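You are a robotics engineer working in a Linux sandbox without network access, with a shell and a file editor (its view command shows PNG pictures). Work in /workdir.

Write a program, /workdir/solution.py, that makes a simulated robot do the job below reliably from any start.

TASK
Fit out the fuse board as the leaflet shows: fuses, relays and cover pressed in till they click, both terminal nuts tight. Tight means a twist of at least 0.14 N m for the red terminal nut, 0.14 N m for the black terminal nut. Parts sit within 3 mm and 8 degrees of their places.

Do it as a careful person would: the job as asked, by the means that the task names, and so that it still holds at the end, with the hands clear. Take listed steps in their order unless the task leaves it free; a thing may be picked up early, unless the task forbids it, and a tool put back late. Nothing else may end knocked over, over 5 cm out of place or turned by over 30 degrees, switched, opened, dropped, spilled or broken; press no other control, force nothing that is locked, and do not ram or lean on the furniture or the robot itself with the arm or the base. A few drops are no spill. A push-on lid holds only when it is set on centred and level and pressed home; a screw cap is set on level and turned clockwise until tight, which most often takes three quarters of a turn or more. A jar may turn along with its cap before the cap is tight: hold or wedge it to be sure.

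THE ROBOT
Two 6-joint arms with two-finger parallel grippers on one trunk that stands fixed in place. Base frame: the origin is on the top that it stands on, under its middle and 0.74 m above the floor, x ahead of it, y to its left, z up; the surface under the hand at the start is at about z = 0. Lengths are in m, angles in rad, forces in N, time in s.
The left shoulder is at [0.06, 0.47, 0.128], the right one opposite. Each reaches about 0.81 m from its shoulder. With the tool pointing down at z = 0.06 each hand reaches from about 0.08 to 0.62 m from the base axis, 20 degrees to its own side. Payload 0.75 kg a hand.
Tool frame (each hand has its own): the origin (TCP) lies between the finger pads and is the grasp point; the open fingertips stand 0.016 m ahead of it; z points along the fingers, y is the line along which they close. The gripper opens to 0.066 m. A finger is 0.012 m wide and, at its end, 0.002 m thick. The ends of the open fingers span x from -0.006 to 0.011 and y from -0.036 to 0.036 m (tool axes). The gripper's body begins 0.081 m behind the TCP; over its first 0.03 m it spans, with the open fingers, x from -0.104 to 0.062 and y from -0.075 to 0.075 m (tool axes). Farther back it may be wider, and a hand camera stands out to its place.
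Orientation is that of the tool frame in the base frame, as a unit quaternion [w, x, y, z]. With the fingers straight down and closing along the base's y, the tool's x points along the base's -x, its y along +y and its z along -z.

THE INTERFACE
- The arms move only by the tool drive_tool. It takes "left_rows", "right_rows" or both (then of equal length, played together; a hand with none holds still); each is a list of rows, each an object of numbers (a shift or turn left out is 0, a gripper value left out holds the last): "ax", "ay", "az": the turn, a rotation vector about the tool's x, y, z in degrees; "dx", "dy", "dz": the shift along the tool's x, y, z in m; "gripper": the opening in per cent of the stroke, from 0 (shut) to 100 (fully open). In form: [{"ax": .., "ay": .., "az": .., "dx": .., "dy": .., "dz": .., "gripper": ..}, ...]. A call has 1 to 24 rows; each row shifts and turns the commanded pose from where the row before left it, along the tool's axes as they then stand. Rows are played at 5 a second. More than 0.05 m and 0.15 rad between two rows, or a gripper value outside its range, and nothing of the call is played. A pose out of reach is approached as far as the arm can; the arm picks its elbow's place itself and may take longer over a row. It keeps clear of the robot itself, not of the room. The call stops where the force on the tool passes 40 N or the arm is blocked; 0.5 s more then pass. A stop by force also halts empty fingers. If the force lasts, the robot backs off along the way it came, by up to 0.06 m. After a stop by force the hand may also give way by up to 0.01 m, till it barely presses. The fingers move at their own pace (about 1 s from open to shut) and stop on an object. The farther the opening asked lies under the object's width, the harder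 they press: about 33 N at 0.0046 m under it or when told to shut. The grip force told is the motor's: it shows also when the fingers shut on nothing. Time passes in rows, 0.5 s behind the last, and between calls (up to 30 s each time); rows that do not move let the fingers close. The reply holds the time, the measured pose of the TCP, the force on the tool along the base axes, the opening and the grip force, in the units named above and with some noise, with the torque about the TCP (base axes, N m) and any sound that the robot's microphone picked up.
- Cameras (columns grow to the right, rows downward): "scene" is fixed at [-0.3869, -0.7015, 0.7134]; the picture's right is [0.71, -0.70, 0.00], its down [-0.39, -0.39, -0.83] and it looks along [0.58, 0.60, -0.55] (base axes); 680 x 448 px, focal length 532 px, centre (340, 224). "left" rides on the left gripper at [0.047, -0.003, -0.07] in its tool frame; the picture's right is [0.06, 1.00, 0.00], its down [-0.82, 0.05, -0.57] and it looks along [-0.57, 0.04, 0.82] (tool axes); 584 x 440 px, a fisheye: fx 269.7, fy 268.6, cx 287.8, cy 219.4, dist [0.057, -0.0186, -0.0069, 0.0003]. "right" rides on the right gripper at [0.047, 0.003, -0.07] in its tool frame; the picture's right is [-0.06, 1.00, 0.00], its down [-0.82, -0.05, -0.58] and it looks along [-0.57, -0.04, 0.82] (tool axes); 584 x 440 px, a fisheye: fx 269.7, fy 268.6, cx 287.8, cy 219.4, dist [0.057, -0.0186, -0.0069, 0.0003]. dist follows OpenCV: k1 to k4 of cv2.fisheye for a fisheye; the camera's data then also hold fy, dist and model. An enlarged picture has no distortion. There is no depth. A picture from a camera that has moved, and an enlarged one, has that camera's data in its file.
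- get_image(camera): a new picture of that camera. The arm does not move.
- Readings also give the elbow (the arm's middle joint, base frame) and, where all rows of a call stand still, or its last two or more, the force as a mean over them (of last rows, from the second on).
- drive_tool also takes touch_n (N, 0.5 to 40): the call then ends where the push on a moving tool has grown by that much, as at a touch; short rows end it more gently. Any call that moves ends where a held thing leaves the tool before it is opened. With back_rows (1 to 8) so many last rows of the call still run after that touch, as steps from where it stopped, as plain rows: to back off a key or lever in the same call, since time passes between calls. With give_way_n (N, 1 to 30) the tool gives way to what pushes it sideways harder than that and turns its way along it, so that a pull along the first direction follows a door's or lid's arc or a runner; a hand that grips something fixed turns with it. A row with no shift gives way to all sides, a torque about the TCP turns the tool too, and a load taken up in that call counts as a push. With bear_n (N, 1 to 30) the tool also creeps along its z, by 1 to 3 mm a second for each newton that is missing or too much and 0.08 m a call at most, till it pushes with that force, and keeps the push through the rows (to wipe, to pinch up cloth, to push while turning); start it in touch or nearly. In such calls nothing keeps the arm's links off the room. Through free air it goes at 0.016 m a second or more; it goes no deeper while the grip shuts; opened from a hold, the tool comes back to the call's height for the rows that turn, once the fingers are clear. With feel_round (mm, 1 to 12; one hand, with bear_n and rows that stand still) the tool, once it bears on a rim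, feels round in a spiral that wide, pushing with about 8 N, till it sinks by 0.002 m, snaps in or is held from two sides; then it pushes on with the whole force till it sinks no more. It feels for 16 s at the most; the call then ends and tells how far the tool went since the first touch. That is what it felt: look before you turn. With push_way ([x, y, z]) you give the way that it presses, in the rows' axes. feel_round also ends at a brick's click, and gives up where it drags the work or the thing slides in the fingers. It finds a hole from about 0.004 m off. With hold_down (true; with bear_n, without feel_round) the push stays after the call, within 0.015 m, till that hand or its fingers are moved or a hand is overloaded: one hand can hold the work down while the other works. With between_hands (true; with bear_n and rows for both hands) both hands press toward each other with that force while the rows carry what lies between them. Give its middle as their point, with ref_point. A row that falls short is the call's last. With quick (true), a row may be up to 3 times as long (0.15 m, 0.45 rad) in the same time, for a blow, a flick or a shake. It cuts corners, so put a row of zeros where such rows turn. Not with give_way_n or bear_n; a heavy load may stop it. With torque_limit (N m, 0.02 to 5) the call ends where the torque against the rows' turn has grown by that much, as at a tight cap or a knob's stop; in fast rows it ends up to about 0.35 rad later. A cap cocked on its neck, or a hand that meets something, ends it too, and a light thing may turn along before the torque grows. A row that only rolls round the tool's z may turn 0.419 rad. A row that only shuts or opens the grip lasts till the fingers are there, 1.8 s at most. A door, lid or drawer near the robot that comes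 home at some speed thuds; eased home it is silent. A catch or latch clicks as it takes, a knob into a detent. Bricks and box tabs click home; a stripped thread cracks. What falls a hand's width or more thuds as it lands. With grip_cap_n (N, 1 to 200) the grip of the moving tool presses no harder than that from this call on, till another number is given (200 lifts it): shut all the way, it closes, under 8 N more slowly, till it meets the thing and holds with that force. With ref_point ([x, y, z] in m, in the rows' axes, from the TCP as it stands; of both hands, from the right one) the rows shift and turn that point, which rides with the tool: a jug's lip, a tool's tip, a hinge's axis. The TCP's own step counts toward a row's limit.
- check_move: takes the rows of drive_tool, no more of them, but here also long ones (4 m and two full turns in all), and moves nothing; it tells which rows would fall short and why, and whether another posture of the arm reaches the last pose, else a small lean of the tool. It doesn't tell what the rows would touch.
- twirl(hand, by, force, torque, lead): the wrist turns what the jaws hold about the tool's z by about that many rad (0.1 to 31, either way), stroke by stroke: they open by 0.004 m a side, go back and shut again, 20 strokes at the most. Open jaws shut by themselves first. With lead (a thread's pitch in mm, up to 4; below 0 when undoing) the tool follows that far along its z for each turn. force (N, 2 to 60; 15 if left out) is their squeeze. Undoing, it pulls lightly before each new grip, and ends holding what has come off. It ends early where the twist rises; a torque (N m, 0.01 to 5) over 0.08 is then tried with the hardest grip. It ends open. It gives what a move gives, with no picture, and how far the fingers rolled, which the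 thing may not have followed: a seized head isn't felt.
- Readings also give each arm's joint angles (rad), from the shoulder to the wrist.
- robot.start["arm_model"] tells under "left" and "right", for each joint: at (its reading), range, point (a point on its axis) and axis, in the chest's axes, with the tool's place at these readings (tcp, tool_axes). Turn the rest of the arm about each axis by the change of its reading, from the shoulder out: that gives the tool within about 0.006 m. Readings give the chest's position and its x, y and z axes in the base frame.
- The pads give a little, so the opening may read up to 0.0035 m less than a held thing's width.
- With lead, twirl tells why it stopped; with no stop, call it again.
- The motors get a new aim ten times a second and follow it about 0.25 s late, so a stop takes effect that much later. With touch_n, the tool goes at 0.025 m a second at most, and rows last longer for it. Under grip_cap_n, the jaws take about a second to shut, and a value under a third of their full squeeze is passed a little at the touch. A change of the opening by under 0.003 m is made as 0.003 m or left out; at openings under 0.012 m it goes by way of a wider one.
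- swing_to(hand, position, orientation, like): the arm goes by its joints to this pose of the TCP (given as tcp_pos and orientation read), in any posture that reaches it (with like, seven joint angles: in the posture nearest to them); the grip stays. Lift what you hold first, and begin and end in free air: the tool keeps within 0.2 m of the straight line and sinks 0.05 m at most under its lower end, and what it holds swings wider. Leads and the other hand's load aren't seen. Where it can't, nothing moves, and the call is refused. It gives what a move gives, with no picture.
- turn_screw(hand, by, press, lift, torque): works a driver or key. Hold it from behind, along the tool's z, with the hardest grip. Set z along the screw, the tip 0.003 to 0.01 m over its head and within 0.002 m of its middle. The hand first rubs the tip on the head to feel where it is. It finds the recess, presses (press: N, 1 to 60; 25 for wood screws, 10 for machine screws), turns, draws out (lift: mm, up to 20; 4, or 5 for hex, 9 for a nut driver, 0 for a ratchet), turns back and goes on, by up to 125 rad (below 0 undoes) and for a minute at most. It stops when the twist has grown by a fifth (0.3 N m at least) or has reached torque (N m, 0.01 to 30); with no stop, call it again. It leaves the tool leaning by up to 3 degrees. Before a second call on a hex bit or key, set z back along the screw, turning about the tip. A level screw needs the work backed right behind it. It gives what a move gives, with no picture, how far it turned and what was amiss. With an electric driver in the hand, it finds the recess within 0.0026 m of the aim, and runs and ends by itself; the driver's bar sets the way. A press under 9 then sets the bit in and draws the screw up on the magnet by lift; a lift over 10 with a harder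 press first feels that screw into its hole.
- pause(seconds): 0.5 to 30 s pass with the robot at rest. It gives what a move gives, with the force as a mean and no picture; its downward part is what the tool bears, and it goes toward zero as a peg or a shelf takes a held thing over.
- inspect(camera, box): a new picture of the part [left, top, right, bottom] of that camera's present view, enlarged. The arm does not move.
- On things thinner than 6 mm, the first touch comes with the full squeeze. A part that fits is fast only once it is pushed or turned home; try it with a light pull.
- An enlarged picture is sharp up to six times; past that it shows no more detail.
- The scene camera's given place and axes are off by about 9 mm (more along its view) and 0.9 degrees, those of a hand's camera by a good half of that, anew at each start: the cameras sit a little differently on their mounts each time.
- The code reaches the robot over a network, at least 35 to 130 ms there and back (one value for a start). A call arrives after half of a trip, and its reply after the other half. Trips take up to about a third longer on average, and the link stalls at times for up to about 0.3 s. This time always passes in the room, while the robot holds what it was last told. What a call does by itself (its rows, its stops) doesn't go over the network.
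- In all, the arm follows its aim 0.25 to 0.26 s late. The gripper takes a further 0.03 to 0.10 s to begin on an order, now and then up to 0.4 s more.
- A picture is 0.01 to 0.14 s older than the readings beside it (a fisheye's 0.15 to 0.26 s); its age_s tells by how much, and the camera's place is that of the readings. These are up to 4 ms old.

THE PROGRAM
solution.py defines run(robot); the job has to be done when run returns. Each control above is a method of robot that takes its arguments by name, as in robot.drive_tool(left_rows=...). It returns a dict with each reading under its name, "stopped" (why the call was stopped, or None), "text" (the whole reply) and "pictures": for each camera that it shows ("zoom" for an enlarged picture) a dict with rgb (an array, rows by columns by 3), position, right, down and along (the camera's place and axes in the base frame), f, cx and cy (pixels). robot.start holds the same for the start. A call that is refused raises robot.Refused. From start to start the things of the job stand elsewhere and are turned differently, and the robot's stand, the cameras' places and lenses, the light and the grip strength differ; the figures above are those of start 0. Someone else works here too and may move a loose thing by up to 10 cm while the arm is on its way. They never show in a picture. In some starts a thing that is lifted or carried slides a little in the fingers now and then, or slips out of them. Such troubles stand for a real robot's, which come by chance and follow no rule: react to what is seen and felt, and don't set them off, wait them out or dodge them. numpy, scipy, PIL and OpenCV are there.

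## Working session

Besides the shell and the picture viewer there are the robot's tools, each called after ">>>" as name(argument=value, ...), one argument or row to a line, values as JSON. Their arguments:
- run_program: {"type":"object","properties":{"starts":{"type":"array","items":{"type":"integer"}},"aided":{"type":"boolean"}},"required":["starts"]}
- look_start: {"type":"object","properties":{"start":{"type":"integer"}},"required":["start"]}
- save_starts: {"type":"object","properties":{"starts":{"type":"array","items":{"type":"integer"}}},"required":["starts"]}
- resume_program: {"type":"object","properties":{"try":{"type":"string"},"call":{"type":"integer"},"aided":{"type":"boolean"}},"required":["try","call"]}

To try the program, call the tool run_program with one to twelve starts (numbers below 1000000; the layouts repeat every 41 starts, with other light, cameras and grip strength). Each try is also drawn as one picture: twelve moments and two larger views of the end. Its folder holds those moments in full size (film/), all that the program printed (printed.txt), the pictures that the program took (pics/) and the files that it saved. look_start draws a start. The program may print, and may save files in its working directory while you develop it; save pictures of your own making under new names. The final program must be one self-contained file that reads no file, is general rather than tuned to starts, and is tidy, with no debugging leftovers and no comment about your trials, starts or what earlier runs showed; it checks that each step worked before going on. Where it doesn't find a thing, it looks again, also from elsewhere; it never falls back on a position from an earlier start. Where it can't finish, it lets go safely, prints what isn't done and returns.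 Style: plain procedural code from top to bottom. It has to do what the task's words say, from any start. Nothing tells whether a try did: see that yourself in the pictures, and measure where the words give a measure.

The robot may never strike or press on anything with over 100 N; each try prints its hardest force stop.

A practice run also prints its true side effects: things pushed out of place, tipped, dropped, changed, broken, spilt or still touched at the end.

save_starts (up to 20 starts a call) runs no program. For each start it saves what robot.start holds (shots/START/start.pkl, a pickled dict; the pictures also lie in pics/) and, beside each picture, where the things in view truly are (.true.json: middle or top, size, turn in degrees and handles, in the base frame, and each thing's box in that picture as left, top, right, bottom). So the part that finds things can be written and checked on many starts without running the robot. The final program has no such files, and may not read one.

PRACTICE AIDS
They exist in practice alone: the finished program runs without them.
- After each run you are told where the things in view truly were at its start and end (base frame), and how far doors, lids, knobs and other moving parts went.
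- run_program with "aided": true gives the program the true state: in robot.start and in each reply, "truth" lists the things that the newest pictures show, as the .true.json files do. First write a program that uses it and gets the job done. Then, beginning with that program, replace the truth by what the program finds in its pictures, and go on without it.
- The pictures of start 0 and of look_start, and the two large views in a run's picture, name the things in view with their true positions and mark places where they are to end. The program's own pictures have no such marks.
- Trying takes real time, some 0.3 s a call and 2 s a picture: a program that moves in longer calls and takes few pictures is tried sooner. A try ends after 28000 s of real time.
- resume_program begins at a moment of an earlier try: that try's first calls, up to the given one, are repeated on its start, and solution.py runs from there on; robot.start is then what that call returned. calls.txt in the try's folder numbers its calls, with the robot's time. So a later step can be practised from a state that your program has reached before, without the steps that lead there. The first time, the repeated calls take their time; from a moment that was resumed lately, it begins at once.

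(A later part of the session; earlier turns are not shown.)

```bash
cd /workdir; cat src/p2_edges.py src/p3_things.py
```

```text
# ---------------------------------------------------------------- cameras

def project(lens, points):
    """Pixels of points given in the fisheye camera's frame."""
    radius = np.maximum(np.hypot(points[..., 0], points[..., 1]), 1e-9)
    angle = np.minimum(np.arctan2(radius, points[..., 2]), 1.45)
    scale = angle * np.polyval(lens.bend, angle ** 2) / radius
    return lens.centre + lens.focal * points[..., :2] * scale[..., None]


def sight_rays(lens, pixels):
    flat = (pixels - lens.centre) / lens.focal
    angle = radius = np.maximum(length(flat), 1e-9)
    for _ in range(8):
        angle = np.minimum(radius / np.polyval(lens.bend, angle ** 2), 1.45)
    return np.concatenate([flat * (np.sin(angle) / radius)[..., None], np.cos(angle)[..., None]], -1)


def camera_pose(arm, joints, errors=None):
    errors = arm.errors if errors is None else errors
    return tool_pose(arm, joints, errors) @ arm.mount @ from_twist(errors[MOUNT])


def pixels_of(view, points):
    return project(view.lens, carry(inverse(view.pose), points))


def point_at_height(view, pixels, height):
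    rays = sight_rays(view.lens, np.asarray(pixels, float)) @ view.pose[:3, :3].T
    return view.pose[:3, 3] + rays * ((height - view.pose[2, 3]) / np.minimum(rays[..., 2:], -1e-3))


def sample(image, pixels):
    pixels = np.asarray(pixels, np.float32)
    values = cv2.remap(image, pixels.reshape(len(pixels), -1, 2), None, cv2.INTER_LINEAR)
    return values.reshape(pixels.shape[:-1] + image.shape[2:])


def blur(image, sigma):
    return cv2.GaussianBlur(image, (0, 0), sigma)


def grown(mask, pixels):
    return cv2.dilate(mask.astype(np.uint8), cv2.getStructuringElement(cv2.MORPH_ELLIPSE, (2 * pixels + 1,) * 2)) > 0


def paint_hull(mask, pixels, value, grow=0):
    hull = cv2.convexHull(np.round(pixels).astype(np.int32))
    cv2.fillConvexPoly(mask, hull, value)
    if grow:
        cv2.polylines(mask, [hull], True, value, 2 * grow)


def finger_points(width, depths, across):
    """For each finger, points on its inner and outer side at these depths behind its tip, in the tool frame."""
    depth, share, outer = grid(depths, across, [0, 1])
    x = (1 - share) * (-0.6 * MM - 0.38 * depth) + share * (9.7 * MM + 0.2 * depth)
    y = width / 2 + np.where(outer, 1.5 * MM + 0.44 * depth, 0.1 * np.maximum(depth - 0.012, 0))
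    return [np.stack([x, sign * y, 16.3 * MM - depth], -1) for sign in (-1, 1)]


def make_view(arm, picture):
    lens = Record(focal=np.array([picture["f"], picture["fy"]]), centre=np.array([picture["cx"], picture["cy"]]),
                  bend=np.r_[picture["dist"][::-1], 1.0])
    rgb = picture["rgb"].astype(np.float32)
    joints = solve_joints(arm, camera_frame(picture) @ inverse(arm.mount), NO_ERRORS)
    view = Record(arm=arm, joints=joints, width=arm.width, lens=lens, rgb=rgb,
                  grey=blur(np.log(rgb.mean(2) + 12), 0.7))
    place_view(view)
    return view


def place_view(view):
    """Work out, with the present calibration, where a view was taken and what the fingers hide."""
    view.pose = camera_pose(view.arm, view.joints)
    view.free = np.zeros(view.grey.shape, np.float32)
    cv2.circle(view.free, tuple(int(c) for c in view.lens.centre), 298, 1, -1)
    tool = tool_pose(view.arm, view.joints)
    for points, side in zip(finger_points(view.width, np.arange(0, 0.08, 0.005), [0, 0.5, 1]), (-1, 1)):
        knuckle = np.stack(grid([0.0, 0.028], side * (view.width / 2 + np.array([0.015, 0.06])), [-0.03, -0.06]), -1)
        for hull in (points, np.vstack([points[-48:], knuckle])):
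            paint_hull(view.free, pixels_of(view, carry(tool, hull)), 0, 2)


def look(arm):
    return make_view(arm, arm.robot.get_image(camera=arm.name)["pictures"][arm.name])


# ---------------------------------------------------------------- edge models
# A model lists points on edges, with the two faces that meet there and the way the picture
# changes across the edge (1 rising, -1 falling, 0 not used) as an outline and as a crease.

def edge_samples(start, end, first, second, signs, step):
    count = max(1, int(length(end - start) / step))
    return [[*(start + (end - start) * (k + 0.5) / count), *unit(end - start), *first, *second, *signs]
            for k in range(count)]


def prism_edges(corners_mm, bottom_mm, top_mm, top=(1, 0), bottom=(1, 0), sides=(1, 0), step_mm=4):
    corners = np.c_[corners_mm, np.zeros(len(corners_mm))] * MM
    following = np.roll(corners, -1, 0)
    normals = np.cross(unit(following - corners), [0, 0, 1])
    up, samples = np.array([0, 0, 1.0]), []
    low, high = up * bottom_mm * MM, up * top_mm * MM
    for start, end, normal, before in zip(corners, following, normals, np.roll(normals, 1, 0)):
        samples += edge_samples(start + high, end + high, up, normal, top, step_mm * MM)
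        samples += edge_samples(start + low, end + low, normal, -up, bottom, step_mm * MM)
        samples += edge_samples(start + low, start + high, before, normal, sides, step_mm * MM)
    samples = np.array(samples)
    return samples[samples[:, 12:].any(1)]


def box(x, y, half_x, half_y, bottom, top):
    """Lowest and highest corner of a box given in millimetres."""
    return np.array([[x - half_x, y - half_y, bottom], [x + half_x, y + half_y, top]]) * MM


def box_corners(solid):
    return np.stack(grid(*solid.T), -1)


def box_edges(solid, **signs):
    (x0, y0, z0), (x1, y1, z1) = solid / MM
    return prism_edges([(x0, y0), (x1, y0), (x1, y1), (x0, y1)], z0, z1, **signs)


def circle(x, y, radius, count=24):
    angles = np.arange(count) * 2 * np.pi / count
    return np.c_[x + radius * np.cos(angles), y + radius * np.sin(angles)]


def make_model(edges, solids=(), rounding=0.0):
    return Record(edges=np.vstack(edges), solids=np.reshape(solids, (-1, 2, 3)), rounding=rounding)


def finger_model(width):
    """The outlines of both fingers as their hand's camera sees them."""
    lines = [([-0.3, -0.2, 16.3], [-17.2, 4.7, -28.7], [-0.5, -1, 0], 2.5), ([0.7, 0, 16.3], [8.4, 0, 16.3], [0, -1, 0], 1.2),
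             ([9.42, 0, 16.3], [15.85, 14.35, -15.7], [1, 1, 0], 2.0)]
    samples = []
    for mirror in ([1, -1, 1], [1, 1, 1]):
        for start, end, outward, step in lines:
            start, end = (np.array([start, end]) * MM + [0, width / 2, 0]) * mirror
            out = unit(np.cross(end - start, [0.047, 0, -0.069] - start))
            out *= np.sign(out @ np.multiply(outward, mirror))
            toward = np.cross(out, unit(end - start))
            toward *= np.sign(toward @ ([0.047, 0, -0.069] - start))
            samples += edge_samples(start, end, unit(out + toward), unit(out - toward), (1, 0), step * MM)
    return make_model([samples])


def hidden_by(solids, points, eye):
    toward = unit(eye - points) + 1e-9
    crossings = (solids[None] - (points + toward * 1.2 * MM)[:, None, None]) / toward[:, None, None]
    return (crossings.max(2).min(2) > np.maximum(crossings.min(2).max(2), 0)).any(1)


def visible_edges(model, pose, view, free):
    """The edge points in sight: pixels, directions across them, their signs, and how they move with the pose."""
    seen = inverse(view.pose) @ pose
    eye = inverse(seen)[:3, 3]
    points, along, first, second, signs = np.split(model.edges, [3, 6, 9, 12], 1)
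    facing = [(unit(eye - points) * face).sum(1) for face in (first, second)]
    outline = (facing[0] > 0) != (facing[1] > 0)
    sign = np.where(outline, signs[:, 0], signs[:, 1] * (np.minimum(*facing) > 0.25))
    pixels = project(view.lens, carry(seen, points))
    keep = (sign != 0) & (sample(free, pixels) > 0.99) & (pixels > 4).all(1) & (pixels < np.array(free.shape[::-1]) - 5).all(1)
    keep[keep] = ~hidden_by(model.solids, points[keep], eye)
    away = np.where(outline[:, None], second + first, second - first)[keep]
    points, pixels = points[keep], pixels[keep]
    motion = np.stack([project(view.lens, carry(seen, points + 1e-6 * e)) - pixels for e in np.eye(3)], -1) / 1e-6
    across = unit(np.einsum("nij,nj->ni", motion, along[keep]))[:, ::-1] * [1, -1]
    across *= np.sign(np.einsum("ni,nij,nj->n", across, motion, away))[:, None]
    slope = np.einsum("ni,nij->nj", across, motion)
    pixels = pixels + across * (model.rounding * outline[keep] * length(slope))[:, None]
    return Record(pixels=pixels, across=across, sign=sign[keep], outline=outline[keep],
                  slopes=np.c_[np.cross(points, slope), slope])


def edge_offsets(image, edges, reach, faintest):
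    """How far the picture's edge lies from each edge point, in pixels; NaN where there is none."""
    if len(edges.pixels) == 0:
        return np.zeros(0)
    steps = np.arange(-reach - 1, reach + 1.1, 0.5)
    line = edges.pixels[:, None] + steps[:, None] * edges.across[:, None]
    along = edges.across[:, None, ::-1] * [1, -1]
    profile = sum(sample(image, line + k * along) for k in (-1.2, 0, 1.2)) / 3
    rise = profile[:, 2:] - profile[:, :-2]
    rise = length(rise) if rise.ndim == 3 else rise * edges.sign[:, None]
    peak = (rise[:, 1:-1] >= rise[:, :-2]) & (rise[:, 1:-1] > rise[:, 2:]) & (rise[:, 1:-1] > faintest)
    merit = peak * np.sqrt(np.abs(rise[:, 1:-1])) * np.exp(-(steps[2:-2] / reach) ** 2)
    rows, best = np.arange(len(rise)), merit.argmax(1)
    left, middle, right = (rise[rows, best + k] for k in range(3))
    offsets = steps[best + 2] + 0.25 * (left - right) / np.minimum(left - 2 * middle + right, -1e-9)
    return np.where(peak.any(1), offsets, np.nan)


def fit_edges(model, pose, shots, reaches, spread, faintest=0.03):
    """Fit a model to (view, image, free mask) shots. spread: how far the pose may go, as a twist."""
    start, prior = pose, np.diag(1 / np.square(spread))
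    for reach in reaches:
        found = [visible_edges(model, pose, view, free) for view, _, free in shots]
        offsets = np.concatenate([edge_offsets(shot[1], edges, reach, faintest) for shot, edges in zip(shots, found)])
        slopes = np.vstack([edges.slopes for edges in found])[np.isfinite(offsets)]
        total, offsets = len(offsets), offsets[np.isfinite(offsets)]
        gone, step = to_twist(inverse(start) @ pose), np.zeros(6)
        for _ in range(4):
            weights = 1 / (1 + ((offsets - slopes @ step) / max(0.5, reach / 4)) ** 2) / (0.3 + reach / 4) ** 2
            knowledge = slopes.T * weights @ slopes
            step = np.linalg.solve(knowledge + prior, slopes.T * weights @ offsets - prior @ gone)
        pose = pose @ from_twist(step)
    matched = int((np.abs(offsets - slopes @ step) < 0.7).sum())
    return Record(pose=pose, knowledge=knowledge, matched=matched, share=matched / max(total, 1))


def search_edges(model, guesses, shot, reach, count=3):
    """Slide each guessed pose over the picture; return the few poses whose edges then lie best."""
    view, image, free = shot
    soft = blur(image, 2.0)
    gradients = [cv2.Sobel(soft, -1, *order) / 8 * free for order in ((1, 0), (0, 1))]
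    moves = np.stack(grid(*[np.arange(-reach, reach + 1, 2.0)] * 2), -1)
    results = []
    for guess in guesses:
        edges = visible_edges(model, guess, view, np.ones_like(free))
        some = slice(None, None, len(edges.pixels) // 120 + 1)
        spots, across = edges.pixels[some] + moves[:, None], (edges.across * edges.sign[:, None])[some]
        if len(across):
            rise = sample(gradients[0], spots) * across[:, 0] + sample(gradients[1], spots) * across[:, 1]
            scores = np.clip(rise, -0.06, 0.06).mean(1)
            before, after = sight_rays(view.lens, edges.pixels.mean(0) + np.array([[0, 0], moves[scores.argmax()]]))
            turn = from_twist(np.r_[np.cross(before, after), 0, 0, 0])
            results.append((scores.max(), view.pose @ turn @ inverse(view.pose) @ guess))
    return [pose for _, pose in sorted(results, key=lambda result: -result[0])[:count]]


# ---------------------------------------------------------------- the things of the job
# The board's frame has its origin on the table under the board's middle, x toward the studs
# and y toward the back row. Sizes are in millimetres.

SLOTS = [(-106 + 33 * column, row) for row in (24, -24) for column in range(4)]
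SOCKETS = [(40, -26), (40, 26)]
STUDS = [(110, -36), (110, 36)]
BOARD_BASE = box(0, 0, 139.6, 71.5, 0, 17.9)
BOARD_TABS = [box(side * 150.7, 0, 11.1, 11.9, 0, 3.9) for side in (-1, 1)]
HOUSINGS = ([box(x, y, 6.58, 17.9, 26, 38.45) for x, y in SLOTS]
            + [box(x, y, 17.55, 14.6, 26, 41.4) for x, y in SOCKETS])
BOARD = make_model(
    [box_edges(solid, bottom=(0, 0), sides=(0, 0), step_mm=5) for solid in [BOARD_BASE, *BOARD_TABS]]
    + [box_edges(solid, top=(1, -1), sides=(0, 0), step_mm=3.2) for solid in HOUSINGS]
    + [box_edges(solid, top=(-1, crease), bottom=(0, 0), sides=(0, 0), step_mm=step) for solid, crease, step in
       [(box(-28, 0, 100, 60, 20, 24), 0, 5), (box(131.7, -18.1, 5, 2.5, 17, 17.9), -1, 2.5)]]
    + [prism_edges(circle(*stud, radius), 20, top, top=(-1, crease), bottom=(0, 0), sides=(0, 0))
       for stud, radius, top, crease in [(STUDS[0], 8.05, 29.4, -1), (STUDS[1], 13.1, 26.9, 0)]],
    [BOARD_BASE, *HOUSINGS])
BOARD_OUTLINE = make_model([box_edges(BOARD_BASE, step_mm=5)] + [box_edges(solid, step_mm=12) for solid in HOUSINGS],
                           BOARD.solids)
BOARD_SOLIDS = ([box(0, 0, 140, 72, 0, 20), box(-28, 0, 100, 60, 0, 26), box(0, 0, 162, 12, 0, 4.5), *HOUSINGS]
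                + [box(0, 0, 155, 4, 0, 7)] + [box(x, y, half, half, 0, top) for x, y in STUDS for half, top in ((13, 29.5), (3, 43))])
RACK_SOLIDS = [box(-280, -10, 75, 60, 0, 6)] + [box(x, y, 6.6, 17.9, 0, 19) for x, y in
                                                zip(*grid(-332.5 + 35 * np.arange(4), [20.5, -40.5]))]

# The leaflet's frame has its origin under the sheet's middle and y pointing away from the reader.
LEAFLET_SHEET = shift(y=-0.0965) @ spin(X, 63.2 * DEG)
LEAFLET_FACE = box(0, 150, 215, 152, 0, 0)
LEAFLET_SOLID = box(0, 150, 215, 155, -150, 2)


def rectangle(half_x, half_y):
    return np.array([(-half_x, -half_y), (half_x, -half_y), (half_x, half_y), (-half_x, half_y)])


def make_kind(name, core, half_height, rounding, legs, **more):
    """A kind of part, in a frame at the middle of the body that is gripped, with z up as it sits on the board.

    core and half_height: the body without its rounded edges; legs: boxes for the rest of the part.
    rest: its pose on the table; ends: the turns that leave its body looking the same;
    entry: how far above its seat it meets the board.
    """
    hull = np.vstack([np.c_[core, np.full(len(core), z)] for z in (-half_height, half_height)]) * MM
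    half = hull.max(0) + rounding * MM
    solids = [np.array([-half, half]), *legs]
    skin = [np.stack(grid(*[np.linspace(low, high, int((high - low) / 0.02) + 2) for low, high in solid.T]), -1) for solid in solids]
    return Record(name=name, half=half, hull=hull, solids=solids, skin=np.vstack(skin), **more,
                  model=make_model([prism_edges(core, -half_height, half_height, step_mm=1.5)], (), rounding * MM),
                  legs=make_model([box_edges(leg, step_mm=1.5) for leg in legs], solids[:1]))


FUSE = make_kind("fuse", rectangle(3.1, 13.1), 9, 1.3, [box(0, y, 0.4, 4, -23.5, -10.5) for y in (-8, 8)],
                 rest=shift(z=4.5 * MM) @ spin(Y, 90 * DEG), ends=spin(Y, np.arange(2) * np.pi), entry=13 * MM)
RELAY = make_kind("relay", rectangle(12.5, 9.5), 12.5, 1.5, [box(0, 0, 10, 8, -22, -14)],
                  rest=shift(z=22 * MM), ends=spin(Y, np.arange(4) * np.pi / 2), entry=15.5 * MM)
NUT = make_kind("terminal nut", circle(0, 0, 11.5), 4.5, 0.6, [box(0, 0, 7, 7, -11, -5)],
                rest=shift(z=11 * MM), ends=spin(Y, np.arange(2) * np.pi), entry=13 * MM)
COVER = make_kind("cover", rectangle(21, 6), 6.5, 1, [box(0, 0, 103.5, 63.5, -57.5, -7.5)],
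                  rest=shift(z=57.5 * MM), ends=spin(Y, np.zeros(1)), entry=8 * MM)

# What the leaflet asks for, in its order: colour, kind and seat on the board.
FUSE_COLOURS = ["blue", "red", "orange", "green", "yellow", "green", "yellow", "orange"]
STEPS = ([(colour, FUSE, (*slot, 49)) for colour, slot in zip(FUSE_COLOURS, SLOTS)]
         + [(colour, RELAY, (*socket, 48)) for colour, socket in zip(("cream", "black"), SOCKETS)]
         + [(colour, NUT, (*stud, 40.4)) for colour, stud in zip(("black", "red"), STUDS)]
         + [("clear", COVER, (-28, 0, 77.5))])
```

```bash
cd /workdir; cat src/p4_space.py src/p5_survey.py
```

```text
# ---------------------------------------------------------------- room to move

def spheres(x, y, z, radius):
    return np.stack(grid(x, y, z, [radius]), -1) * MM


HAND_BODY = np.vstack([
    spheres([-13, 13], np.linspace(-65, 65, 9), [-93], 15), spheres([-84, -62, -40], [-8, 8], [-110], 24),
    spheres([-70], [0], [-140], 30), spheres([50], [-6, 6], [-84], 17), spheres([0], [0], [-135, -165, -200], 45)])
HAND_CORNERS = np.array([[-0.084, 0, -0.11], [-0.07, 0, -0.14], [0, 0.065, -0.093], [0, -0.065, -0.093]])
FOREARM_BODY = spheres([0], [0], np.linspace(0, 260, 7), 42)


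def finger_spheres(width):
    tips = finger_points(width, np.array([0, 3, 6, 10, 14, 19, 24, 30]) * MM, np.linspace(0, 1, 5))
    roots = finger_points(width, np.arange(38, 80, 9) * MM, np.linspace(0, 1, 5))
    return np.vstack([np.c_[points, np.full(len(points), radius)]
                      for group, radius in ((tips, 0), (roots, 5 * MM)) for points in group])


def obstacle(pose, solid, rounding=0.0):
    middle = pose @ shift(*solid.mean(0))
    half = (solid[1] - solid[0]) / 2
    return Record(inward=inverse(middle), half=half, rounding=rounding, middle=middle[:3, 3],
                  reach=np.abs(middle[:3, :3]) @ half + rounding + 0.04)


def obstacles_for(job, arm, ignore=None, planning=False):
    """All that an arm must keep clear of. Plans reckon with the other arm at rest."""
    other = job.arms[1] if arm is job.arms[0] else job.arms[0]
    upper, fore, tool = link_poses(other, other.rest if planning else other.joints)
    found = [obstacle(upper, box(0, 0, 0, 0, 0, 306), 0.06), obstacle(fore, box(0, 0, 0, 0, 0, 300), 0.06),
             obstacle(tool, box(-20, 0, 80, 70, -200, 0), 0.03),
             obstacle(np.eye(4), box(0, 0, 0, 0, 0, 900), 0.028), obstacle(np.eye(4), box(0, 0, 22, 22, 0, 60), 0.028),
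             obstacle(arm.shoulder, box(-40, 0, 120, 90, -128, -110), 0.015),
             obstacle(arm.shoulder, box(0, 0, 25, 25, -128, 0), 0.05)]
    found += [obstacle(pose, solid) for pose, solids in job.fixtures.values() for solid in solids]
    return found + [obstacle(part.pose, solid) for part in job.parts
                    if part.pose is not None and part is not ignore and part is not arm.held
                    for solid in part.kind.solids]


def gaps(centres, radii, obstacles, floor=0.0):
    """The least distance of each set of spheres from the table and the obstacles, up to 4 cm."""
    points, sizes = centres.reshape(-1, 3), np.broadcast_to(radii, centres.shape[:-1]).ravel()
    gap = np.minimum(points[:, 2] - sizes - floor, 0.04)
    low, high = points.min(0) - sizes.max(), points.max(0) + sizes.max()
    x, y, z = np.ascontiguousarray(points.T)
    for thing in obstacles:
        if (thing.middle + thing.reach < low).any() or (thing.middle - thing.reach > high).any():
            continue
        near = np.flatnonzero(z - sizes < thing.middle[2] + thing.reach[2])
        near = near[(np.abs(x[near] - thing.middle[0]) < thing.reach[0] + sizes[near])
                    & (np.abs(y[near] - thing.middle[1]) < thing.reach[1] + sizes[near])]
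        beyond = np.abs(carry(thing.inward, points[near])) - thing.half
        distance = length(np.maximum(beyond, 0)) + np.minimum(beyond.max(1), 0)
        gap[near] = np.minimum(gap[near], distance - thing.rounding - sizes[near])
    return gap.reshape(centres.shape[:-1]).min(-1)


def clearance(arm, joints, width, obstacles, load=None, fingers=True):
    """The room around the arm at each set of joint readings; load: points of a held part, in the tool frame."""
    result = np.full(len(joints), -1.0)
    usable = joint_room(joints) > -0.1
    if usable.any():
        _, fore, tool = link_poses(arm, joints[usable])
        hand = np.vstack([HAND_BODY] + [finger_spheres(width)] * fingers + ([] if load is None else [np.c_[load, 0 * load[:, 0]]]))
        centres = np.concatenate([carry(tool, hand[:, :3]), carry(fore, FOREARM_BODY[:, :3])], 1)
        corners = carry(inverse(fore) @ tool, HAND_CORNERS)
        folded = (length(corners - np.clip(corners, [0, 0, 0], [0, 0, 0.26])) < 0.06).any(1)
        result[usable] = np.where(folded, -1.0, gaps(centres, np.r_[hand[:, 3], FOREARM_BODY[:, 3]], obstacles))
    return result


def load_of(arm):
    return None if arm.held is None else carry(arm.in_hand, arm.held.kind.skin)


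def effort(start, goal):
    return (np.abs(goal - start) * [2, 2, 2, 1, 1, 0.6]).sum(-1)


def route_is_free(arm, route, obstacles, margin):
    """Whether a route keeps a margin from everything, but for its ends, where the margin grows."""
    joints = np.vstack([np.linspace(start, end, int(effort(start, end) / 0.09) + 2) for start, end in zip(route, route[1:])])
    room = clearance(arm, joints, arm.width, obstacles, load_of(arm))
    needed = np.minimum(room[0] + margin * effort(joints[0], joints), room[-1] + margin * effort(joints[-1], joints))
    return (room >= np.minimum(needed - 0.002, margin)).all() and (room[1:-1] > -1).all()


def ways_out(arm, joints):
    """Postures above and behind a posture."""
    tool, ways = tool_pose(arm, joints), np.array([0.03, 0.07, 0.14])
    raised = solve_joints(arm, np.concatenate([shift(z=ways) @ tool, tool @ shift(z=-ways)]))
    lifted = joints - np.outer([0.02, 0.15, 0.35, 0.6], np.eye(6)[1])
    return [way for way in [*raised, *lifted] if joint_room(way) > -0.05]


def travel(job, arm, goal, opening=None):
    """Go to a set of joint readings, lifting the arm over whatever is in the way."""
    obstacles = obstacles_for(job, arm)
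    for margin in (0.025, 0.008):
        exits, entries = ([way for way in ways_out(arm, end) if route_is_free(arm, [end, way], obstacles, margin)]
                          for end in (arm.joints, goal))
        routes = sorted(([first, last] for first in exits for last in entries),
                        key=lambda route: effort(np.array([arm.joints, *route]), np.array([*route, goal])).sum())
        for index in job.random.integers(len(routes), size=120) if routes else ():
            first, last = routes[index]
            middle = first + job.random.uniform(0.2, 0.8) * (last - first) + job.random.normal([0, -0.3, 0, 0, 0, 0], 0.35)
            routes.append([first, np.clip(middle, JOINT_LOW, JOINT_HIGH), last])
        for route in [[], *routes]:
            if route_is_free(arm, [arm.joints, *route, goal], obstacles, margin):
                return follow(arm, [*route, goal], opening)
    raise Setback(f"the {arm.name} arm finds no free way")


def use(job, arm):
    """Get the other arm out of this one's way."""
    other = job.arms[1] if arm is job.arms[0] else job.arms[0]
    if effort(other.joints, other.rest) > 0.4:
        travel(job, other, other.rest)


def viewpoints(arm, target, distance, slants):
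    """Joint readings from which the camera sees a point just above the fingertips, and the camera's places."""
    bearing, slant, roll = grid(np.arange(12) * 30 * DEG, np.array(slants) * DEG, np.arange(18) * 20 * DEG)
    camera = (shift(*target) @ spin(Z, bearing) @ spin(Y, slant) @ shift(z=distance)
              @ spin(X, np.pi) @ spin(Z, roll) @ spin(X, -17 * DEG))
    joints = solve_joints(arm, camera @ inverse(arm.mount @ from_twist(arm.errors[MOUNT])))
    reachable = joint_room(joints) > 0.05
    return joints[reachable], camera[reachable, :3, 3]


# ---------------------------------------------------------------- calibration on the board

def misfits(arm, sightings, values):
    """How badly a place of the board and a set of the arm's errors explain each sighting."""
    joints, errors = np.array([s.joints for s in sightings]), values[3:]
    tools = tool_pose(arm, joints, errors)
    objects = np.where(np.array([s.of_board for s in sightings])[:, None, None], on_table(*values[:3]), tools)
    seen = tools @ arm.mount @ from_twist(errors[MOUNT]) @ np.array([s.seen for s in sightings])
    return np.einsum("nij,nj->ni", np.array([s.weight for s in sightings]), to_twist(inverse(seen) @ objects))


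def calibrate(job):
    """Find the board's place and the arms' errors that best explain all sightings of the board and the fingers."""
    values = np.r_[job.board_place, job.arms[0].errors, job.arms[1].errors]
    prior = np.r_[1, 1, 1, ERROR_SPREAD ** -2, ERROR_SPREAD ** -2]
    for tolerated in (1000, 15, 5):
        normal, pull = np.diag(prior), -prior * np.r_[0, 0, 0, values[3:]]
        for arm, own in zip(job.arms, (np.r_[0:25], np.r_[0:3, 25:47])):
            sightings = [s for s in job.sightings if s.arm is arm]
            if sightings:
                now = misfits(arm, sightings, values[own])
                slopes = np.stack([misfits(arm, sightings, values[own] + 1e-6 * e) - now for e in np.eye(25)], -1) / 1e-6
                trust = 1 / (1 + (length(now) / tolerated) ** 2)
                normal[np.ix_(own, own)] += np.einsum("n,nki,nkj->ij", trust, slopes, slopes)
                pull[own] -= np.einsum("n,nki,nk->i", trust, slopes, now)
        values = values + np.linalg.solve(normal, pull)
    job.board_place, job.board = values[:3], on_table(*values[:3])
    job.arms[0].errors, job.arms[1].errors = values[3:].reshape(2, -1)


def add_sighting(job, view, fit, of_board):
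    floor = np.diag(np.r_[[0.08 * DEG] * 3, [0.3 * MM if of_board else 0.1 * MM] * 3] ** 2)
    doubt = 4 * inverse(fit.knowledge + np.eye(6)) + floor
    job.sightings.append(Record(arm=view.arm, joints=view.joints, of_board=of_board,
                                seen=inverse(view.pose) @ fit.pose, weight=np.linalg.cholesky(inverse(doubt)).T))


def sight_fingers(job, view):
    """Calibrate the camera's mount on the open fingers."""
    model, shot, tool = finger_model(view.width), (view, view.grey, np.ones_like(view.free)), tool_pose(view.arm, view.joints)
    depth, turn = grid(np.arange(-15, 16, 3) * MM, np.array([-1.5, 0, 1.5]) * DEG)
    fits = [fit_edges(model, guess, [shot], [6, 4, 3, 2, 1.5], np.r_[[0.02] * 3, [0.005] * 3], 0.1)
            for guess in search_edges(model, tool @ shift(z=depth) @ spin(Z, turn), shot, 44)]
    best = max(fits, key=lambda fit: fit.matched)
    if best.share > 0.6:
        add_sighting(job, view, best, False)
    return best


def fit_board(job, view, wide=False):
    """Where the board is as this view has it, or None."""
    free = view.free.copy()
    for part in job.parts:
        if part.pose is not None and part.kind is not COVER:
            pose = tool_pose(view.arm, view.joints) @ view.arm.in_hand if part is view.arm.held else part.pose
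            paint_hull(free, pixels_of(view, carry(pose, part.kind.skin)), 0, 2)
    shot = view, view.grey, free

    def best_fit(guesses):
        fits = [fit_edges(BOARD, guess, [shot], [5, 4, 3, 3, 2, 2, 1.5], np.r_[[0.05] * 3, [0.02] * 3]) for guess in guesses]
        return max(fits, key=lambda fit: fit.matched * fit.share)

    if len(visible_edges(BOARD, job.board, view, free).pixels) < (330 if wide else 140):
        return None
    if wide:
        height, yaw = grid(np.arange(-2, 3) * 0.008, np.arange(-4, 5) * 2 * DEG)
        best = best_fit(search_edges(BOARD_OUTLINE, job.board @ shift(z=height) @ spin(Z, yaw), shot, 44, 4))
        best = best_fit(best.pose @ shift(x=np.array([-0.033, 0, 0.033])))
    else:
        best = best_fit([job.board, *search_edges(BOARD, [job.board], shot, 8)])
    return best if best.share > 0.62 and best.matched > 100 else None


# ---------------------------------------------------------------- maps of the table

MAP_STEP = 0.003
MAP_X, MAP_Y = np.arange(-0.1, 0.72, MAP_STEP), np.arange(-0.62, 0.68, MAP_STEP)


def table_map(views, images, height):
    """The views' images laid on a level plane and merged; rows run along x and columns along y."""
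    points = np.stack(np.meshgrid(MAP_X, MAP_Y, [height], indexing="ij"), -1)[:, :, 0]
    total, weights = 0, 0
    for view, image in zip(views, images):
        pixels = pixels_of(view, points)
        weight = sample(view.free, pixels) * unit(view.pose[:3, 3] - points)[..., 2] ** 6
        total, weights = total + weight * sample(image, pixels), weights + weight
    return (total / (weights + 0.002)).astype(np.float32)


def best_rectangle(evidence, size, yaws, region):
    """The place and turn at which a rectangle stands out most from its surroundings in a table map."""
    x, y = np.meshgrid(MAP_X, MAP_Y, indexing="ij")
    allowed = (x > region[0]) & (x < region[1]) & (y > region[2]) & (y < region[3])
    reach = np.arange(-70, 71) * MAP_STEP
    best = -np.inf, None
    for yaw in yaws:
        along = np.abs(reach[:, None] * np.cos(yaw) + reach * np.sin(yaw)) - size[0] / 2
        across = np.abs(reach * np.cos(yaw) - reach[:, None] * np.sin(yaw)) - size[1] / 2
        beyond = np.maximum(along, across)
        inside, around = beyond < 0, (beyond > 0) & (beyond < 0.02)
        kernel = (inside / inside.sum() - 0.7 * around / around.sum()).astype(np.float32)
        scores = np.where(allowed, cv2.filter2D(evidence, -1, kernel), -np.inf)
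        if scores.max() > best[0]:
            best = scores.max(), np.array([x.flat[scores.argmax()], y.flat[scores.argmax()], yaw])
    return best


def find_leaflet(job, views):
    """Find the leaning plane on which the views agree about the print, and the sheet's place along it."""
    across, up = np.meshgrid(np.arange(-0.48, 0.48, 0.008), np.arange(0.025, 0.28, 0.008))
    points = np.stack([across, up, 0 * up], -1)
    prints = [np.clip(blur(view.grey, 2) - blur(view.grey, 7), -0.15, 0.15) * (blur(view.free, 7) > 0.97) for view in views]

    def agreement(x, yaw):
        spots = carry(on_table(x, 0, yaw) @ LEAFLET_SHEET, points)
        seen = np.array([sample(image, pixels_of(view, spots)) for view, image in zip(views, prints)])
        columns = ((seen.sum(0) ** 2 - (seen ** 2).sum(0)) / np.maximum((seen != 0).sum(0), 1)).sum(0)
        return np.convolve(columns, np.ones(52), "same")

    x, yaw = 0.6, -90 * DEG
    for step, count in ((0.014, 10), (0.004, 3)):
        steps = np.arange(-count, count + 1) * step
        x, yaw = max(zip(*grid(x + steps, yaw + 3.5 * steps[np.abs(steps) < 0.08])), key=lambda place: agreement(*place).max())
    sums = agreement(x, yaw)
    sheet = on_table(x, 0, yaw) @ shift(x=across[0, sums > 0.95 * sums.max()].mean()) @ LEAFLET_SHEET
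    job.fixtures["leaflet"], job.leaflet_found = (sheet, [LEAFLET_SOLID]), True


# ---------------------------------------------------------------- looking around

def darkness(view):
    return np.clip((np.percentile(view.grey, 80) - view.grey) / 0.8, 0, 1)


def sight_board(job, view):
    """Let a view improve the calibration, if the board or the open fingers show in it."""
    seen = [sighting.of_board for sighting in job.sightings if sighting.arm is view.arm]
    if seen.count(False) < 3 and view.width > 0.06:
        sight_fingers(job, view)
        calibrate(job)
        place_view(view)
    if "board" not in job.fixtures:
        evidence = table_map([view], [darkness(view)], 0.02)
        _, job.board_place = best_rectangle(evidence, (0.28, 0.144), np.arange(-126, -53, 3) * DEG, (0.15, 0.5, -0.3, 0.3))
        job.board = on_table(*job.board_place)
    fit = fit_board(job, view, wide=seen.count(True) < 3)
    if fit is not None:
        add_sighting(job, view, fit, True)
        calibrate(job)
        job.fixtures["board"] = job.board, BOARD_SOLIDS + RACK_SOLIDS
        place_view(view)
    return fit


def glance(job, arm, target, distance, slants, unlike=(), room=0.02):
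    """Look at a point from the handiest free place, and from another side than the given views. None if there is none."""
    joints, eyes = viewpoints(arm, target, distance, slants)
    costs = effort(arm.joints, joints) + 0.3 / (joint_room(joints) + 0.2)
    for view in unlike:
        costs += 60 * np.maximum(unit(eyes - target) @ unit(view.pose[:3, 3] - target) - 0.75, 0)
    obstacles, order = obstacles_for(job, arm, planning=True), np.argsort(costs)
    for first in range(0, len(order), 40):
        some = order[first:first + 40]
        sight_lines = target + np.linspace(0.03 / distance, 1, 14)[:, None] * (eyes[some] - target)[:, None]
        free = clearance(arm, joints[some], STROKE, obstacles, load_of(arm)) > room
        free &= (gaps(sight_lines, 0, obstacles) > 0.004) | (gaps(target[None, None], 0, obstacles, -1) < -0.012)
        if free.any():
            use(job, arm)
            travel(job, arm, joints[some[free.argmax()]], None if arm.held else STROKE)
            view = look(arm)
            sight_board(job, view)
            view.balanced, view.blobs, view.target = balanced(job, view), {}, target
            return view
    return None


def survey(job):
    """Calibrate both arms on the board and find the leaflet. Returns the views taken."""
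    job.fixtures = {"leaflet": (on_table(0.47, 0, -90 * DEG) @ LEAFLET_SHEET, [LEAFLET_SOLID * [2.5, 1, 1]]),
                    "unseen": (np.eye(4), [box(300, 0, 400, 700, -70, 70)])}
    views = []
    for arm in job.arms:
        own = []
        for _ in range(9):
            seen = sum(sighting.of_board and sighting.arm is arm for sighting in job.sightings)
            if seen >= 4:
                break
            target = job.board[:3, 3] + [0, 0, 0.03] if seen else np.r_[job.random.normal([0.3, -0.03], 0.02 * len(own)), 0]
            view = glance(job, arm, target, 0.23 if seen else 0.35, [10, 25, 40] if seen else [5, 15], own[-3:])
            own += [view] if view else []
        if seen < 2:
            raise Setback(f"the {arm.name} hand's camera does not find the board")
        views += own + [glance(job, arm, np.array([0.56, 0.08 * arm.side, 0.08]), 0.36, [35, 50])]
    views = [view for view in views if view]
    for view in views:
        place_view(view)
    find_leaflet(job, views)
    return views
```

```bash
cd /workdir; cat src/p6_parts.py
```

```text
# ---------------------------------------------------------------- finding the parts

HUES = {"red": 2, "orange": 23, "yellow": 49, "green": 131, "blue": -138, "cream": 47}
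DIRECTIONS = circle(0, 0, 1)


def balanced(job, view):
    """A view's picture in shares of the bare table's colour."""
    pixels = np.stack(grid(*[np.arange(0, size, 5.0) for size in view.grey.shape[::-1]]), -1)
    x, y, _ = carry(inverse(job.board), point_at_height(view, pixels, 0)).T
    bare = ((sample(view.free, pixels) > 0.9) & (np.abs(x + 0.05) < 0.55) & (np.abs(y + 0.05) < 0.3)
            & ((np.abs(x + 0.1) > 0.27) | (np.abs(y) > 0.085)))
    colours = sample(view.rgb, pixels[bare] if bare.sum() > 100 else pixels)
    return (view.rgb / np.median(colours[colours.sum(1) >= np.median(colours.sum(1))], 0)).astype(np.float32)


def likeness(image, colour):
    """How strongly each pixel shows a colour, and which pixels count as having it."""
    red, green, blue = np.moveaxis(blur(image, 0.9 if colour == "cream" else 0.5), -1, 0)
    level = np.maximum((red + green + blue) / 3, 0.12)
    tint = (red - (green + blue) / 2 + 0.866j * (green - blue)) * np.exp(-1j * HUES.get(colour, 0) * DEG) / (level + 0.1)
    along, aside = tint.real.astype(np.float32), np.abs(tint.imag)
    if colour == "black":
        shade = -np.log(level)
        sharp = np.hypot(*np.gradient(blur(shade, 0.6))) > 0.1
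        return shade, (level < 0.55) & (np.abs(tint) < 0.13) & grown(sharp, 1)
    if colour == "cream":
        return 5 * along, (along > 0.06) & (aside < 0.6 * along) & (level > 0.35) & ~grown(np.abs(tint) > 0.3, 3)
    return along, (along > 0.3) & (aside < (0.5 if colour in ("green", "blue") else 0.2) * along)


def paint_solid(mask, view, pose, solid, value, grow):
    """Paint a box as the fisheye bends it."""
    x, y, z = np.linspace(*solid, 2 if length(solid[1] - solid[0]) < 0.06 else 7).T
    for x_span in zip(x, x[1:]):
        for y_span in zip(y, y[1:]):
            corners = carry(inverse(view.pose) @ pose, np.stack(grid(x_span, y_span, z[[0, -1]]), -1))
            if (unit(corners)[:, 2] > 0.2).all():
                paint_hull(mask, project(view.lens, corners), value, grow)


def open_pixels(job, view, colour):
    """Where a part of this colour can be told from the fingers and the fixed things."""
    free, (sheet, _) = view.free.copy(), job.fixtures["leaflet"]
    solids = {"black": BOARD_SOLIDS[:3] + HOUSINGS, "cream": RACK_SOLIDS + BOARD_SOLIDS[-4:]}.get(colour, BOARD_SOLIDS[-4:])
    for solid in solids:
        paint_solid(free, view, job.board, solid, 0, 2)
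    if job.leaflet_found:
        paint_solid(free, view, sheet, LEAFLET_FACE, 0, 0)
    return free


def blobs_in(job, view, colour):
    """Patches of a colour that are about as large as a part, with their extents in all directions."""
    strength, mask = likeness(view.balanced, colour)
    free = open_pixels(job, view, colour)
    mask = ~grown(~grown(mask & (free > 0), 2), 2) if colour == "black" else grown(~grown(~grown(mask & (free > 0), 1), 2), 1)
    blobs = []
    for contour in cv2.findContours(mask.astype(np.uint8), cv2.RETR_EXTERNAL, cv2.CHAIN_APPROX_SIMPLE)[0]:
        hull, (left, top, width, height) = cv2.convexHull(contour), cv2.boundingRect(contour)
        spot = point_at_height(view, [left + (width - 1) / 2, top + (height - 1) / 2], 0.012)
        scale = length(spot - view.pose[:3, 3]) / view.lens.focal[0]
        if cv2.contourArea(hull) * scale ** 2 < 120 * MM ** 2 or max(width, height) * scale > 0.07 or scale > 2.3 * MM:
            continue
        corner = np.maximum([left - 6, top - 6], 0)
        crop = np.s_[corner[1]:top + height + 6, corner[0]:left + width + 6]
        values, usable = strength[crop], free[crop] > 0
        own = cv2.fillConvexPoly(np.zeros(values.shape, np.uint8), hull - corner, 1) > 0
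        ring = grown(own, 4) & ~grown(own, 2) & usable
        inside, outside = np.median(values[own]), np.median(values[ring]) if ring.any() else np.inf
        if inside - outside < 0.22:
            continue
        fine = blur(cv2.resize(values, None, fx=3, fy=3), 2)
        brink = (np.hypot(*np.gradient(fine)) > 0.03 * (inside - outside)) & (cv2.Laplacian(fine, -1) < 0)
        brink &= np.kron(grown(own, 1) & usable, np.ones((3, 3), bool)) & (fine > 0.3 * inside + 0.7 * outside)
        if brink.sum() < 30:
            continue
        outline = (np.argwhere(brink)[:, ::-1] - 1) / 3 + corner
        reach = outline @ DIRECTIONS.T
        whole = sample(free, outline[reach.argmax(0)] + 2 * DIRECTIONS) > 0.99
        blobs.append(Record(view=view, shot=(view, -strength, free), extents=reach.max(0) + 0.2, whole=whole,
                            scale=scale, spot=spot, ray=unit(spot - view.pose[:3, 3])))
    return blobs


def meeting_point(blobs):
    """The point nearest to the blobs' lines of sight; one line alone meets the usual height of a part."""
    across = [np.eye(3) - np.outer(blob.ray, blob.ray) for blob in blobs]
    level = np.diag([0, 0, 0.003])
    return np.linalg.solve(sum(across) + level, sum(a @ blob.spot for a, blob in zip(across, blobs)) + level @ blobs[0].spot)


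def group_blobs(blobs):
    """Sets of blobs from different views that show the same thing, the best attested first."""
    groups = []
    while True:
        best = []
        for index, first in enumerate(blobs):
            for second in blobs[index + 1:]:
                if second.view is not first.view and length(second.spot - first.spot) < 0.06:
                    point = meeting_point([first, second])
                    near = {id(b.view): b for b in blobs if length(np.cross(b.ray, point - b.spot)) < 4 * MM + 2.5 * b.scale}
                    if -0.006 < point[2] < 0.055 and len(near) > len(best):
                        best = list(near.values())
        if len(best) < 2:
            return groups
        groups.append(best)
        blobs = [blob for blob in blobs if not any(blob is taken for taken in best)]


def outline_misfit(kind, blobs, poses):
    """Move each pose to where the blobs put it; return the poses and how badly their outlines then fit, in mm."""
    poses = poses.copy()
    for _ in range(2):
        normal, pull, misfit = np.eye(3) * 3000, 0, 0
        for blob in blobs:
            ways = DIRECTIONS[blob.whole]
            gap = blob.extents[blob.whole] - (pixels_of(blob.view, carry(poses, kind.hull)) @ ways.T).max(1)
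            gap -= kind.model.rounding / blob.scale
            move = gap @ ways @ inverse(ways.T @ ways + 0.1 * np.eye(2))
            misfit += np.minimum(np.abs(gap - move @ ways.T), 5).sum(1)
            middle = poses[:, :3, 3].mean(0)
            slopes = (pixels_of(blob.view, middle + 1e-5 * np.eye(3)) - pixels_of(blob.view, middle[None])) / 1e-5 @ ways.T
            normal, pull = normal + slopes @ slopes.T, pull + gap @ slopes.T
        poses[:, :3, 3] += pull @ inverse(normal)
    return poses, misfit / max(sum(blob.whole.sum() * MM / blob.scale for blob in blobs), 1)


def rest_poses(kind, yaws):
    """The ways a kind lies on the table, about the middle of its body."""
    return spin(Z, np.array(yaws) * DEG) @ shift(z=-kind.rest[2, 3]) @ kind.rest


def fit_outlines(job, kind, blobs):
    """The pose of the body that best explains some blobs, and its misfit in mm. Lying at rest is preferred."""
    middle = shift(*meeting_point(blobs))
    poses, misfits = outline_misfit(kind, blobs, middle @ rest_poses(kind, np.arange(0, 180, 180 if kind is NUT else 2)))
    resting = poses[misfits.argmin()]
    misfit = misfits.min() + max(abs(resting[2, 3] - kind.rest[2, 3]) / MM - 3, 0) / 8
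    lenience = 0.12 if kind is FUSE else 0.6
    if misfit < 0.15 + lenience:
        return resting, misfit
    turns = from_twist(np.c_[Rotation.random(1500, job.random).as_rotvec(), np.zeros((1500, 3))])
    poses, misfits = outline_misfit(kind, blobs, np.concatenate([middle @ turns, resting[None]]))
    for spread in (8, 4, 2, 1):
        best = poses[np.argsort(misfits)[:8]]
        twists = job.random.normal(0, np.r_[[spread * DEG] * 3, 0, 0, 0], (240, 6))
        poses, misfits = outline_misfit(kind, blobs, np.concatenate([best, np.repeat(best, 30, 0) @ from_twist(twists)]))
    return (poses[misfits.argmin()], misfits.min() + lenience) if misfits.min() + lenience < misfit else (resting, misfit)


def leg_evidence(kind, pose, blobs):
    """Whether the views show (above 0) or deny the edges of a part's blades or pins in this pose."""
    rises = [np.zeros(20)]
    for blob in blobs:
        view, shown = blob.view, outline_misfit(kind, [blob], pose[None])[0][0]
        beside = view.free.copy()
        paint_hull(beside, pixels_of(view, carry(shown, box_corners(kind.solids[0]))), 0, 2)
        edges = visible_edges(kind.legs, shown, view, beside)
        if len(edges.pixels):
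            across, along = edges.across[:, None], edges.across[:, None, ::-1] * [1, -1]
            line = edges.pixels[:, None] + np.arange(-3, 3.1)[:, None] * across
            profiles = [sample(view.balanced, line + k * along) for k in (-1.5, 0, 1.5)]
            steps = length(sum(profiles)[:, 2:] - sum(profiles)[:, :-2]) / 3
            sharpness = steps.max(1) - steps.min(1) - 0.5 * length(profiles[0] - profiles[2]).mean(1)
            rises.append(np.clip(sharpness, 0, 0.25) - 0.045)
    return np.concatenate(rises).mean()


def choose_end(job, kind, pose, blobs):
    """Turn a fitted body so that its legs are where the views and the ground allow. Also tells how sure that is."""
    poses = pose @ kind.ends
    ground = [obstacle(job.board, solid) for solid in job.fixtures["board"][1]]
    room = gaps(carry(poses, kind.skin), 0, ground) / MM
    scores = np.array([leg_evidence(kind, pose, blobs) for pose in poses]) - 0.02 * np.maximum(np.abs(room) - 4, 0)
    if kind is not FUSE:
        scores += 0.1 * poses[:, 2, 2]
    return poses[scores.argmax()], np.diff(np.sort(scores))[-1]


def identify(job, colour, blobs):
    """Which kind of part a group of blobs shows and how it lies, or None."""
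    kinds = {kind.name: kind for named, kind, _ in STEPS if named == colour}.values()
    (pose, misfit), kind = min(((fit_outlines(job, kind, blobs), kind) for kind in kinds), key=lambda fit: fit[0][1])
    if misfit > (2.0 if colour in ("black", "cream") else 3.5):
        return None
    pose, sureness = choose_end(job, kind, pose, blobs)
    return Record(kind=kind, pose=pose, misfit=misfit, sureness=sureness, scale=sorted(blob.scale for blob in blobs)[1])


def cached_blobs(job, view, colour):
    if colour not in view.blobs:
        view.blobs[colour] = blobs_in(job, view, colour)
    return view.blobs[colour]


def points_at(blob, part):
    return part.pose is not None and length(np.cross(blob.ray, part.pose[:3, 3] - blob.spot)) < 0.014


def in_plain_sight(job, view, part):
    eye, middle = view.pose[:3, 3], part.pose[:3, 3]
    pixels = pixels_of(view, carry(part.pose, part.kind.hull))
    return length(eye - middle) < 0.25 and sample(open_pixels(job, view, part.colour), pixels).mean() > 0.6


def update_parts(job, views):
    """Bring the places of the loose parts up to date with some views. A part that has gone loses its place."""
    for colour in [*HUES, "black"]:
        parts = [part for part in job.parts if part.colour == colour]
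        loose = [part for part in parts if not part.fitted]
        blobs = [blob for view in views for blob in cached_blobs(job, view, colour)] if loose else []
        blobs = [blob for blob in blobs if not any(part.fitted and points_at(blob, part) for part in parts)]
        finds = [find for find in (identify(job, colour, group) for group in group_blobs(blobs)) if find]
        for part in loose:
            if part.pose is not None:
                same = [find for find in finds if length(find.pose[:3, 3] - part.pose[:3, 3]) < 0.018]
                finds = [find for find in finds if not any(find is other for other in same)]
                if same and same[0].scale < max(part.scale, 0.9 * MM):
                    part.pose = None
                    finds.append(Record(**{**vars(same[0]), "misfit": 0}))
                elif not same and in_plain_sight(job, views[-1], part) and not any(
                        points_at(blob, part) for blob in cached_blobs(job, views[-1], colour)):
                    part.pose = None
        for find in sorted(finds, key=lambda find: find.misfit):
            for part in loose:
                if part.pose is None and part.kind is find.kind:
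                    part.pose, part.sureness, part.scale, part.views = find.pose, find.sureness, find.scale, views
                    break
    if not job.parts[-1].fitted:
        find_cover(job, job.parts[-1], views)


def find_cover(job, cover, views):
    """Find the clear cover by its tint, and measure it by its edges."""
    tints = [np.clip(8 * (1 - view.balanced[..., 0] / np.maximum(view.balanced[..., 2], 0.05)), -0.5, 1)
             * (view.balanced[..., 1] > 0.45) for view in views]
    if cover.pose is None:
        score, place = best_rectangle(table_map(views, tints, 0.03), (0.207, 0.127), np.arange(0, 180, 4) * DEG, (0, 0.65, -0.6, 0.6))
        if score > 0.5:
            cover.pose = on_table(*place) @ COVER.rest


def search(job, wanted, views, centre=None):
    """Look over the table, the least seen places first, until the wanted parts have been found."""
    spots = np.stack(grid(np.arange(-0.04, 0.62, 0.03), np.arange(-0.52, 0.6, 0.03), [0.01]), -1)
    worth = (gaps(spots[:, None], 0, obstacles_for(job, job.arms[0], planning=True)) > 0).astype(float)
    if centre is not None:
        worth *= 1 + 20 * (length(spots - centre) < 0.12)
    nearness = np.exp(-(length(spots[:, None] - spots) / 0.11) ** 2)
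    views = list(views)
    for _ in range(26):
        if views:
            update_parts(job, views)
        if all(part.pose is not None for part in wanted):
            return
        seen = sum((sample(view.free, pixels_of(view, spots)) * (length(spots - view.pose[:3, 3]) < 0.5) for view in views), 0)
        target = spots[(nearness @ (worth * 0.45 ** seen) * (worth > 0)).argmax()]
        worth *= 1 - 0.7 * np.exp(-(length(spots - target) / 0.06) ** 2)
        near = [view for view in views if length(view.target - target) < 0.1]
        view = look_at(job, target, 0.32, [10, 25], near, 0.03)
        views += [view] if view else []


def look_at(job, target, distance, slants, unlike, room, arm=None):
    """Glance at a point with the given or else the nearer arm, or with the other if that one cannot."""
    for arm in sorted(job.arms, key=lambda other: (other is not arm, -other.side * (target[1] + 0.04))):
        view = glance(job, arm, target, distance, slants, unlike, room)
        if view:
            return view
    return None


def examine(job, part):
    """Look closely at a part from different sides until it is clear how it lies."""
    views, target = [], part.pose[:3, 3]
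    for _ in range(5):
        view = look_at(job, target, 0.26 if part.kind is COVER else 0.16, [12, 27, 42], views[-2:], 0.01, views[0].arm if views else None)
        views += [view] if view else []
        if len(views) > 1:
            update_parts(job, views[-3:])
            if part.pose is None:
                return search(job, [part], views[-2:], target)
            if part.views[-1] is view and part.sureness > 0.05 and length(part.pose[:3, 3] - target) < 0.04:
                return
            target = part.pose[:3, 3]
```

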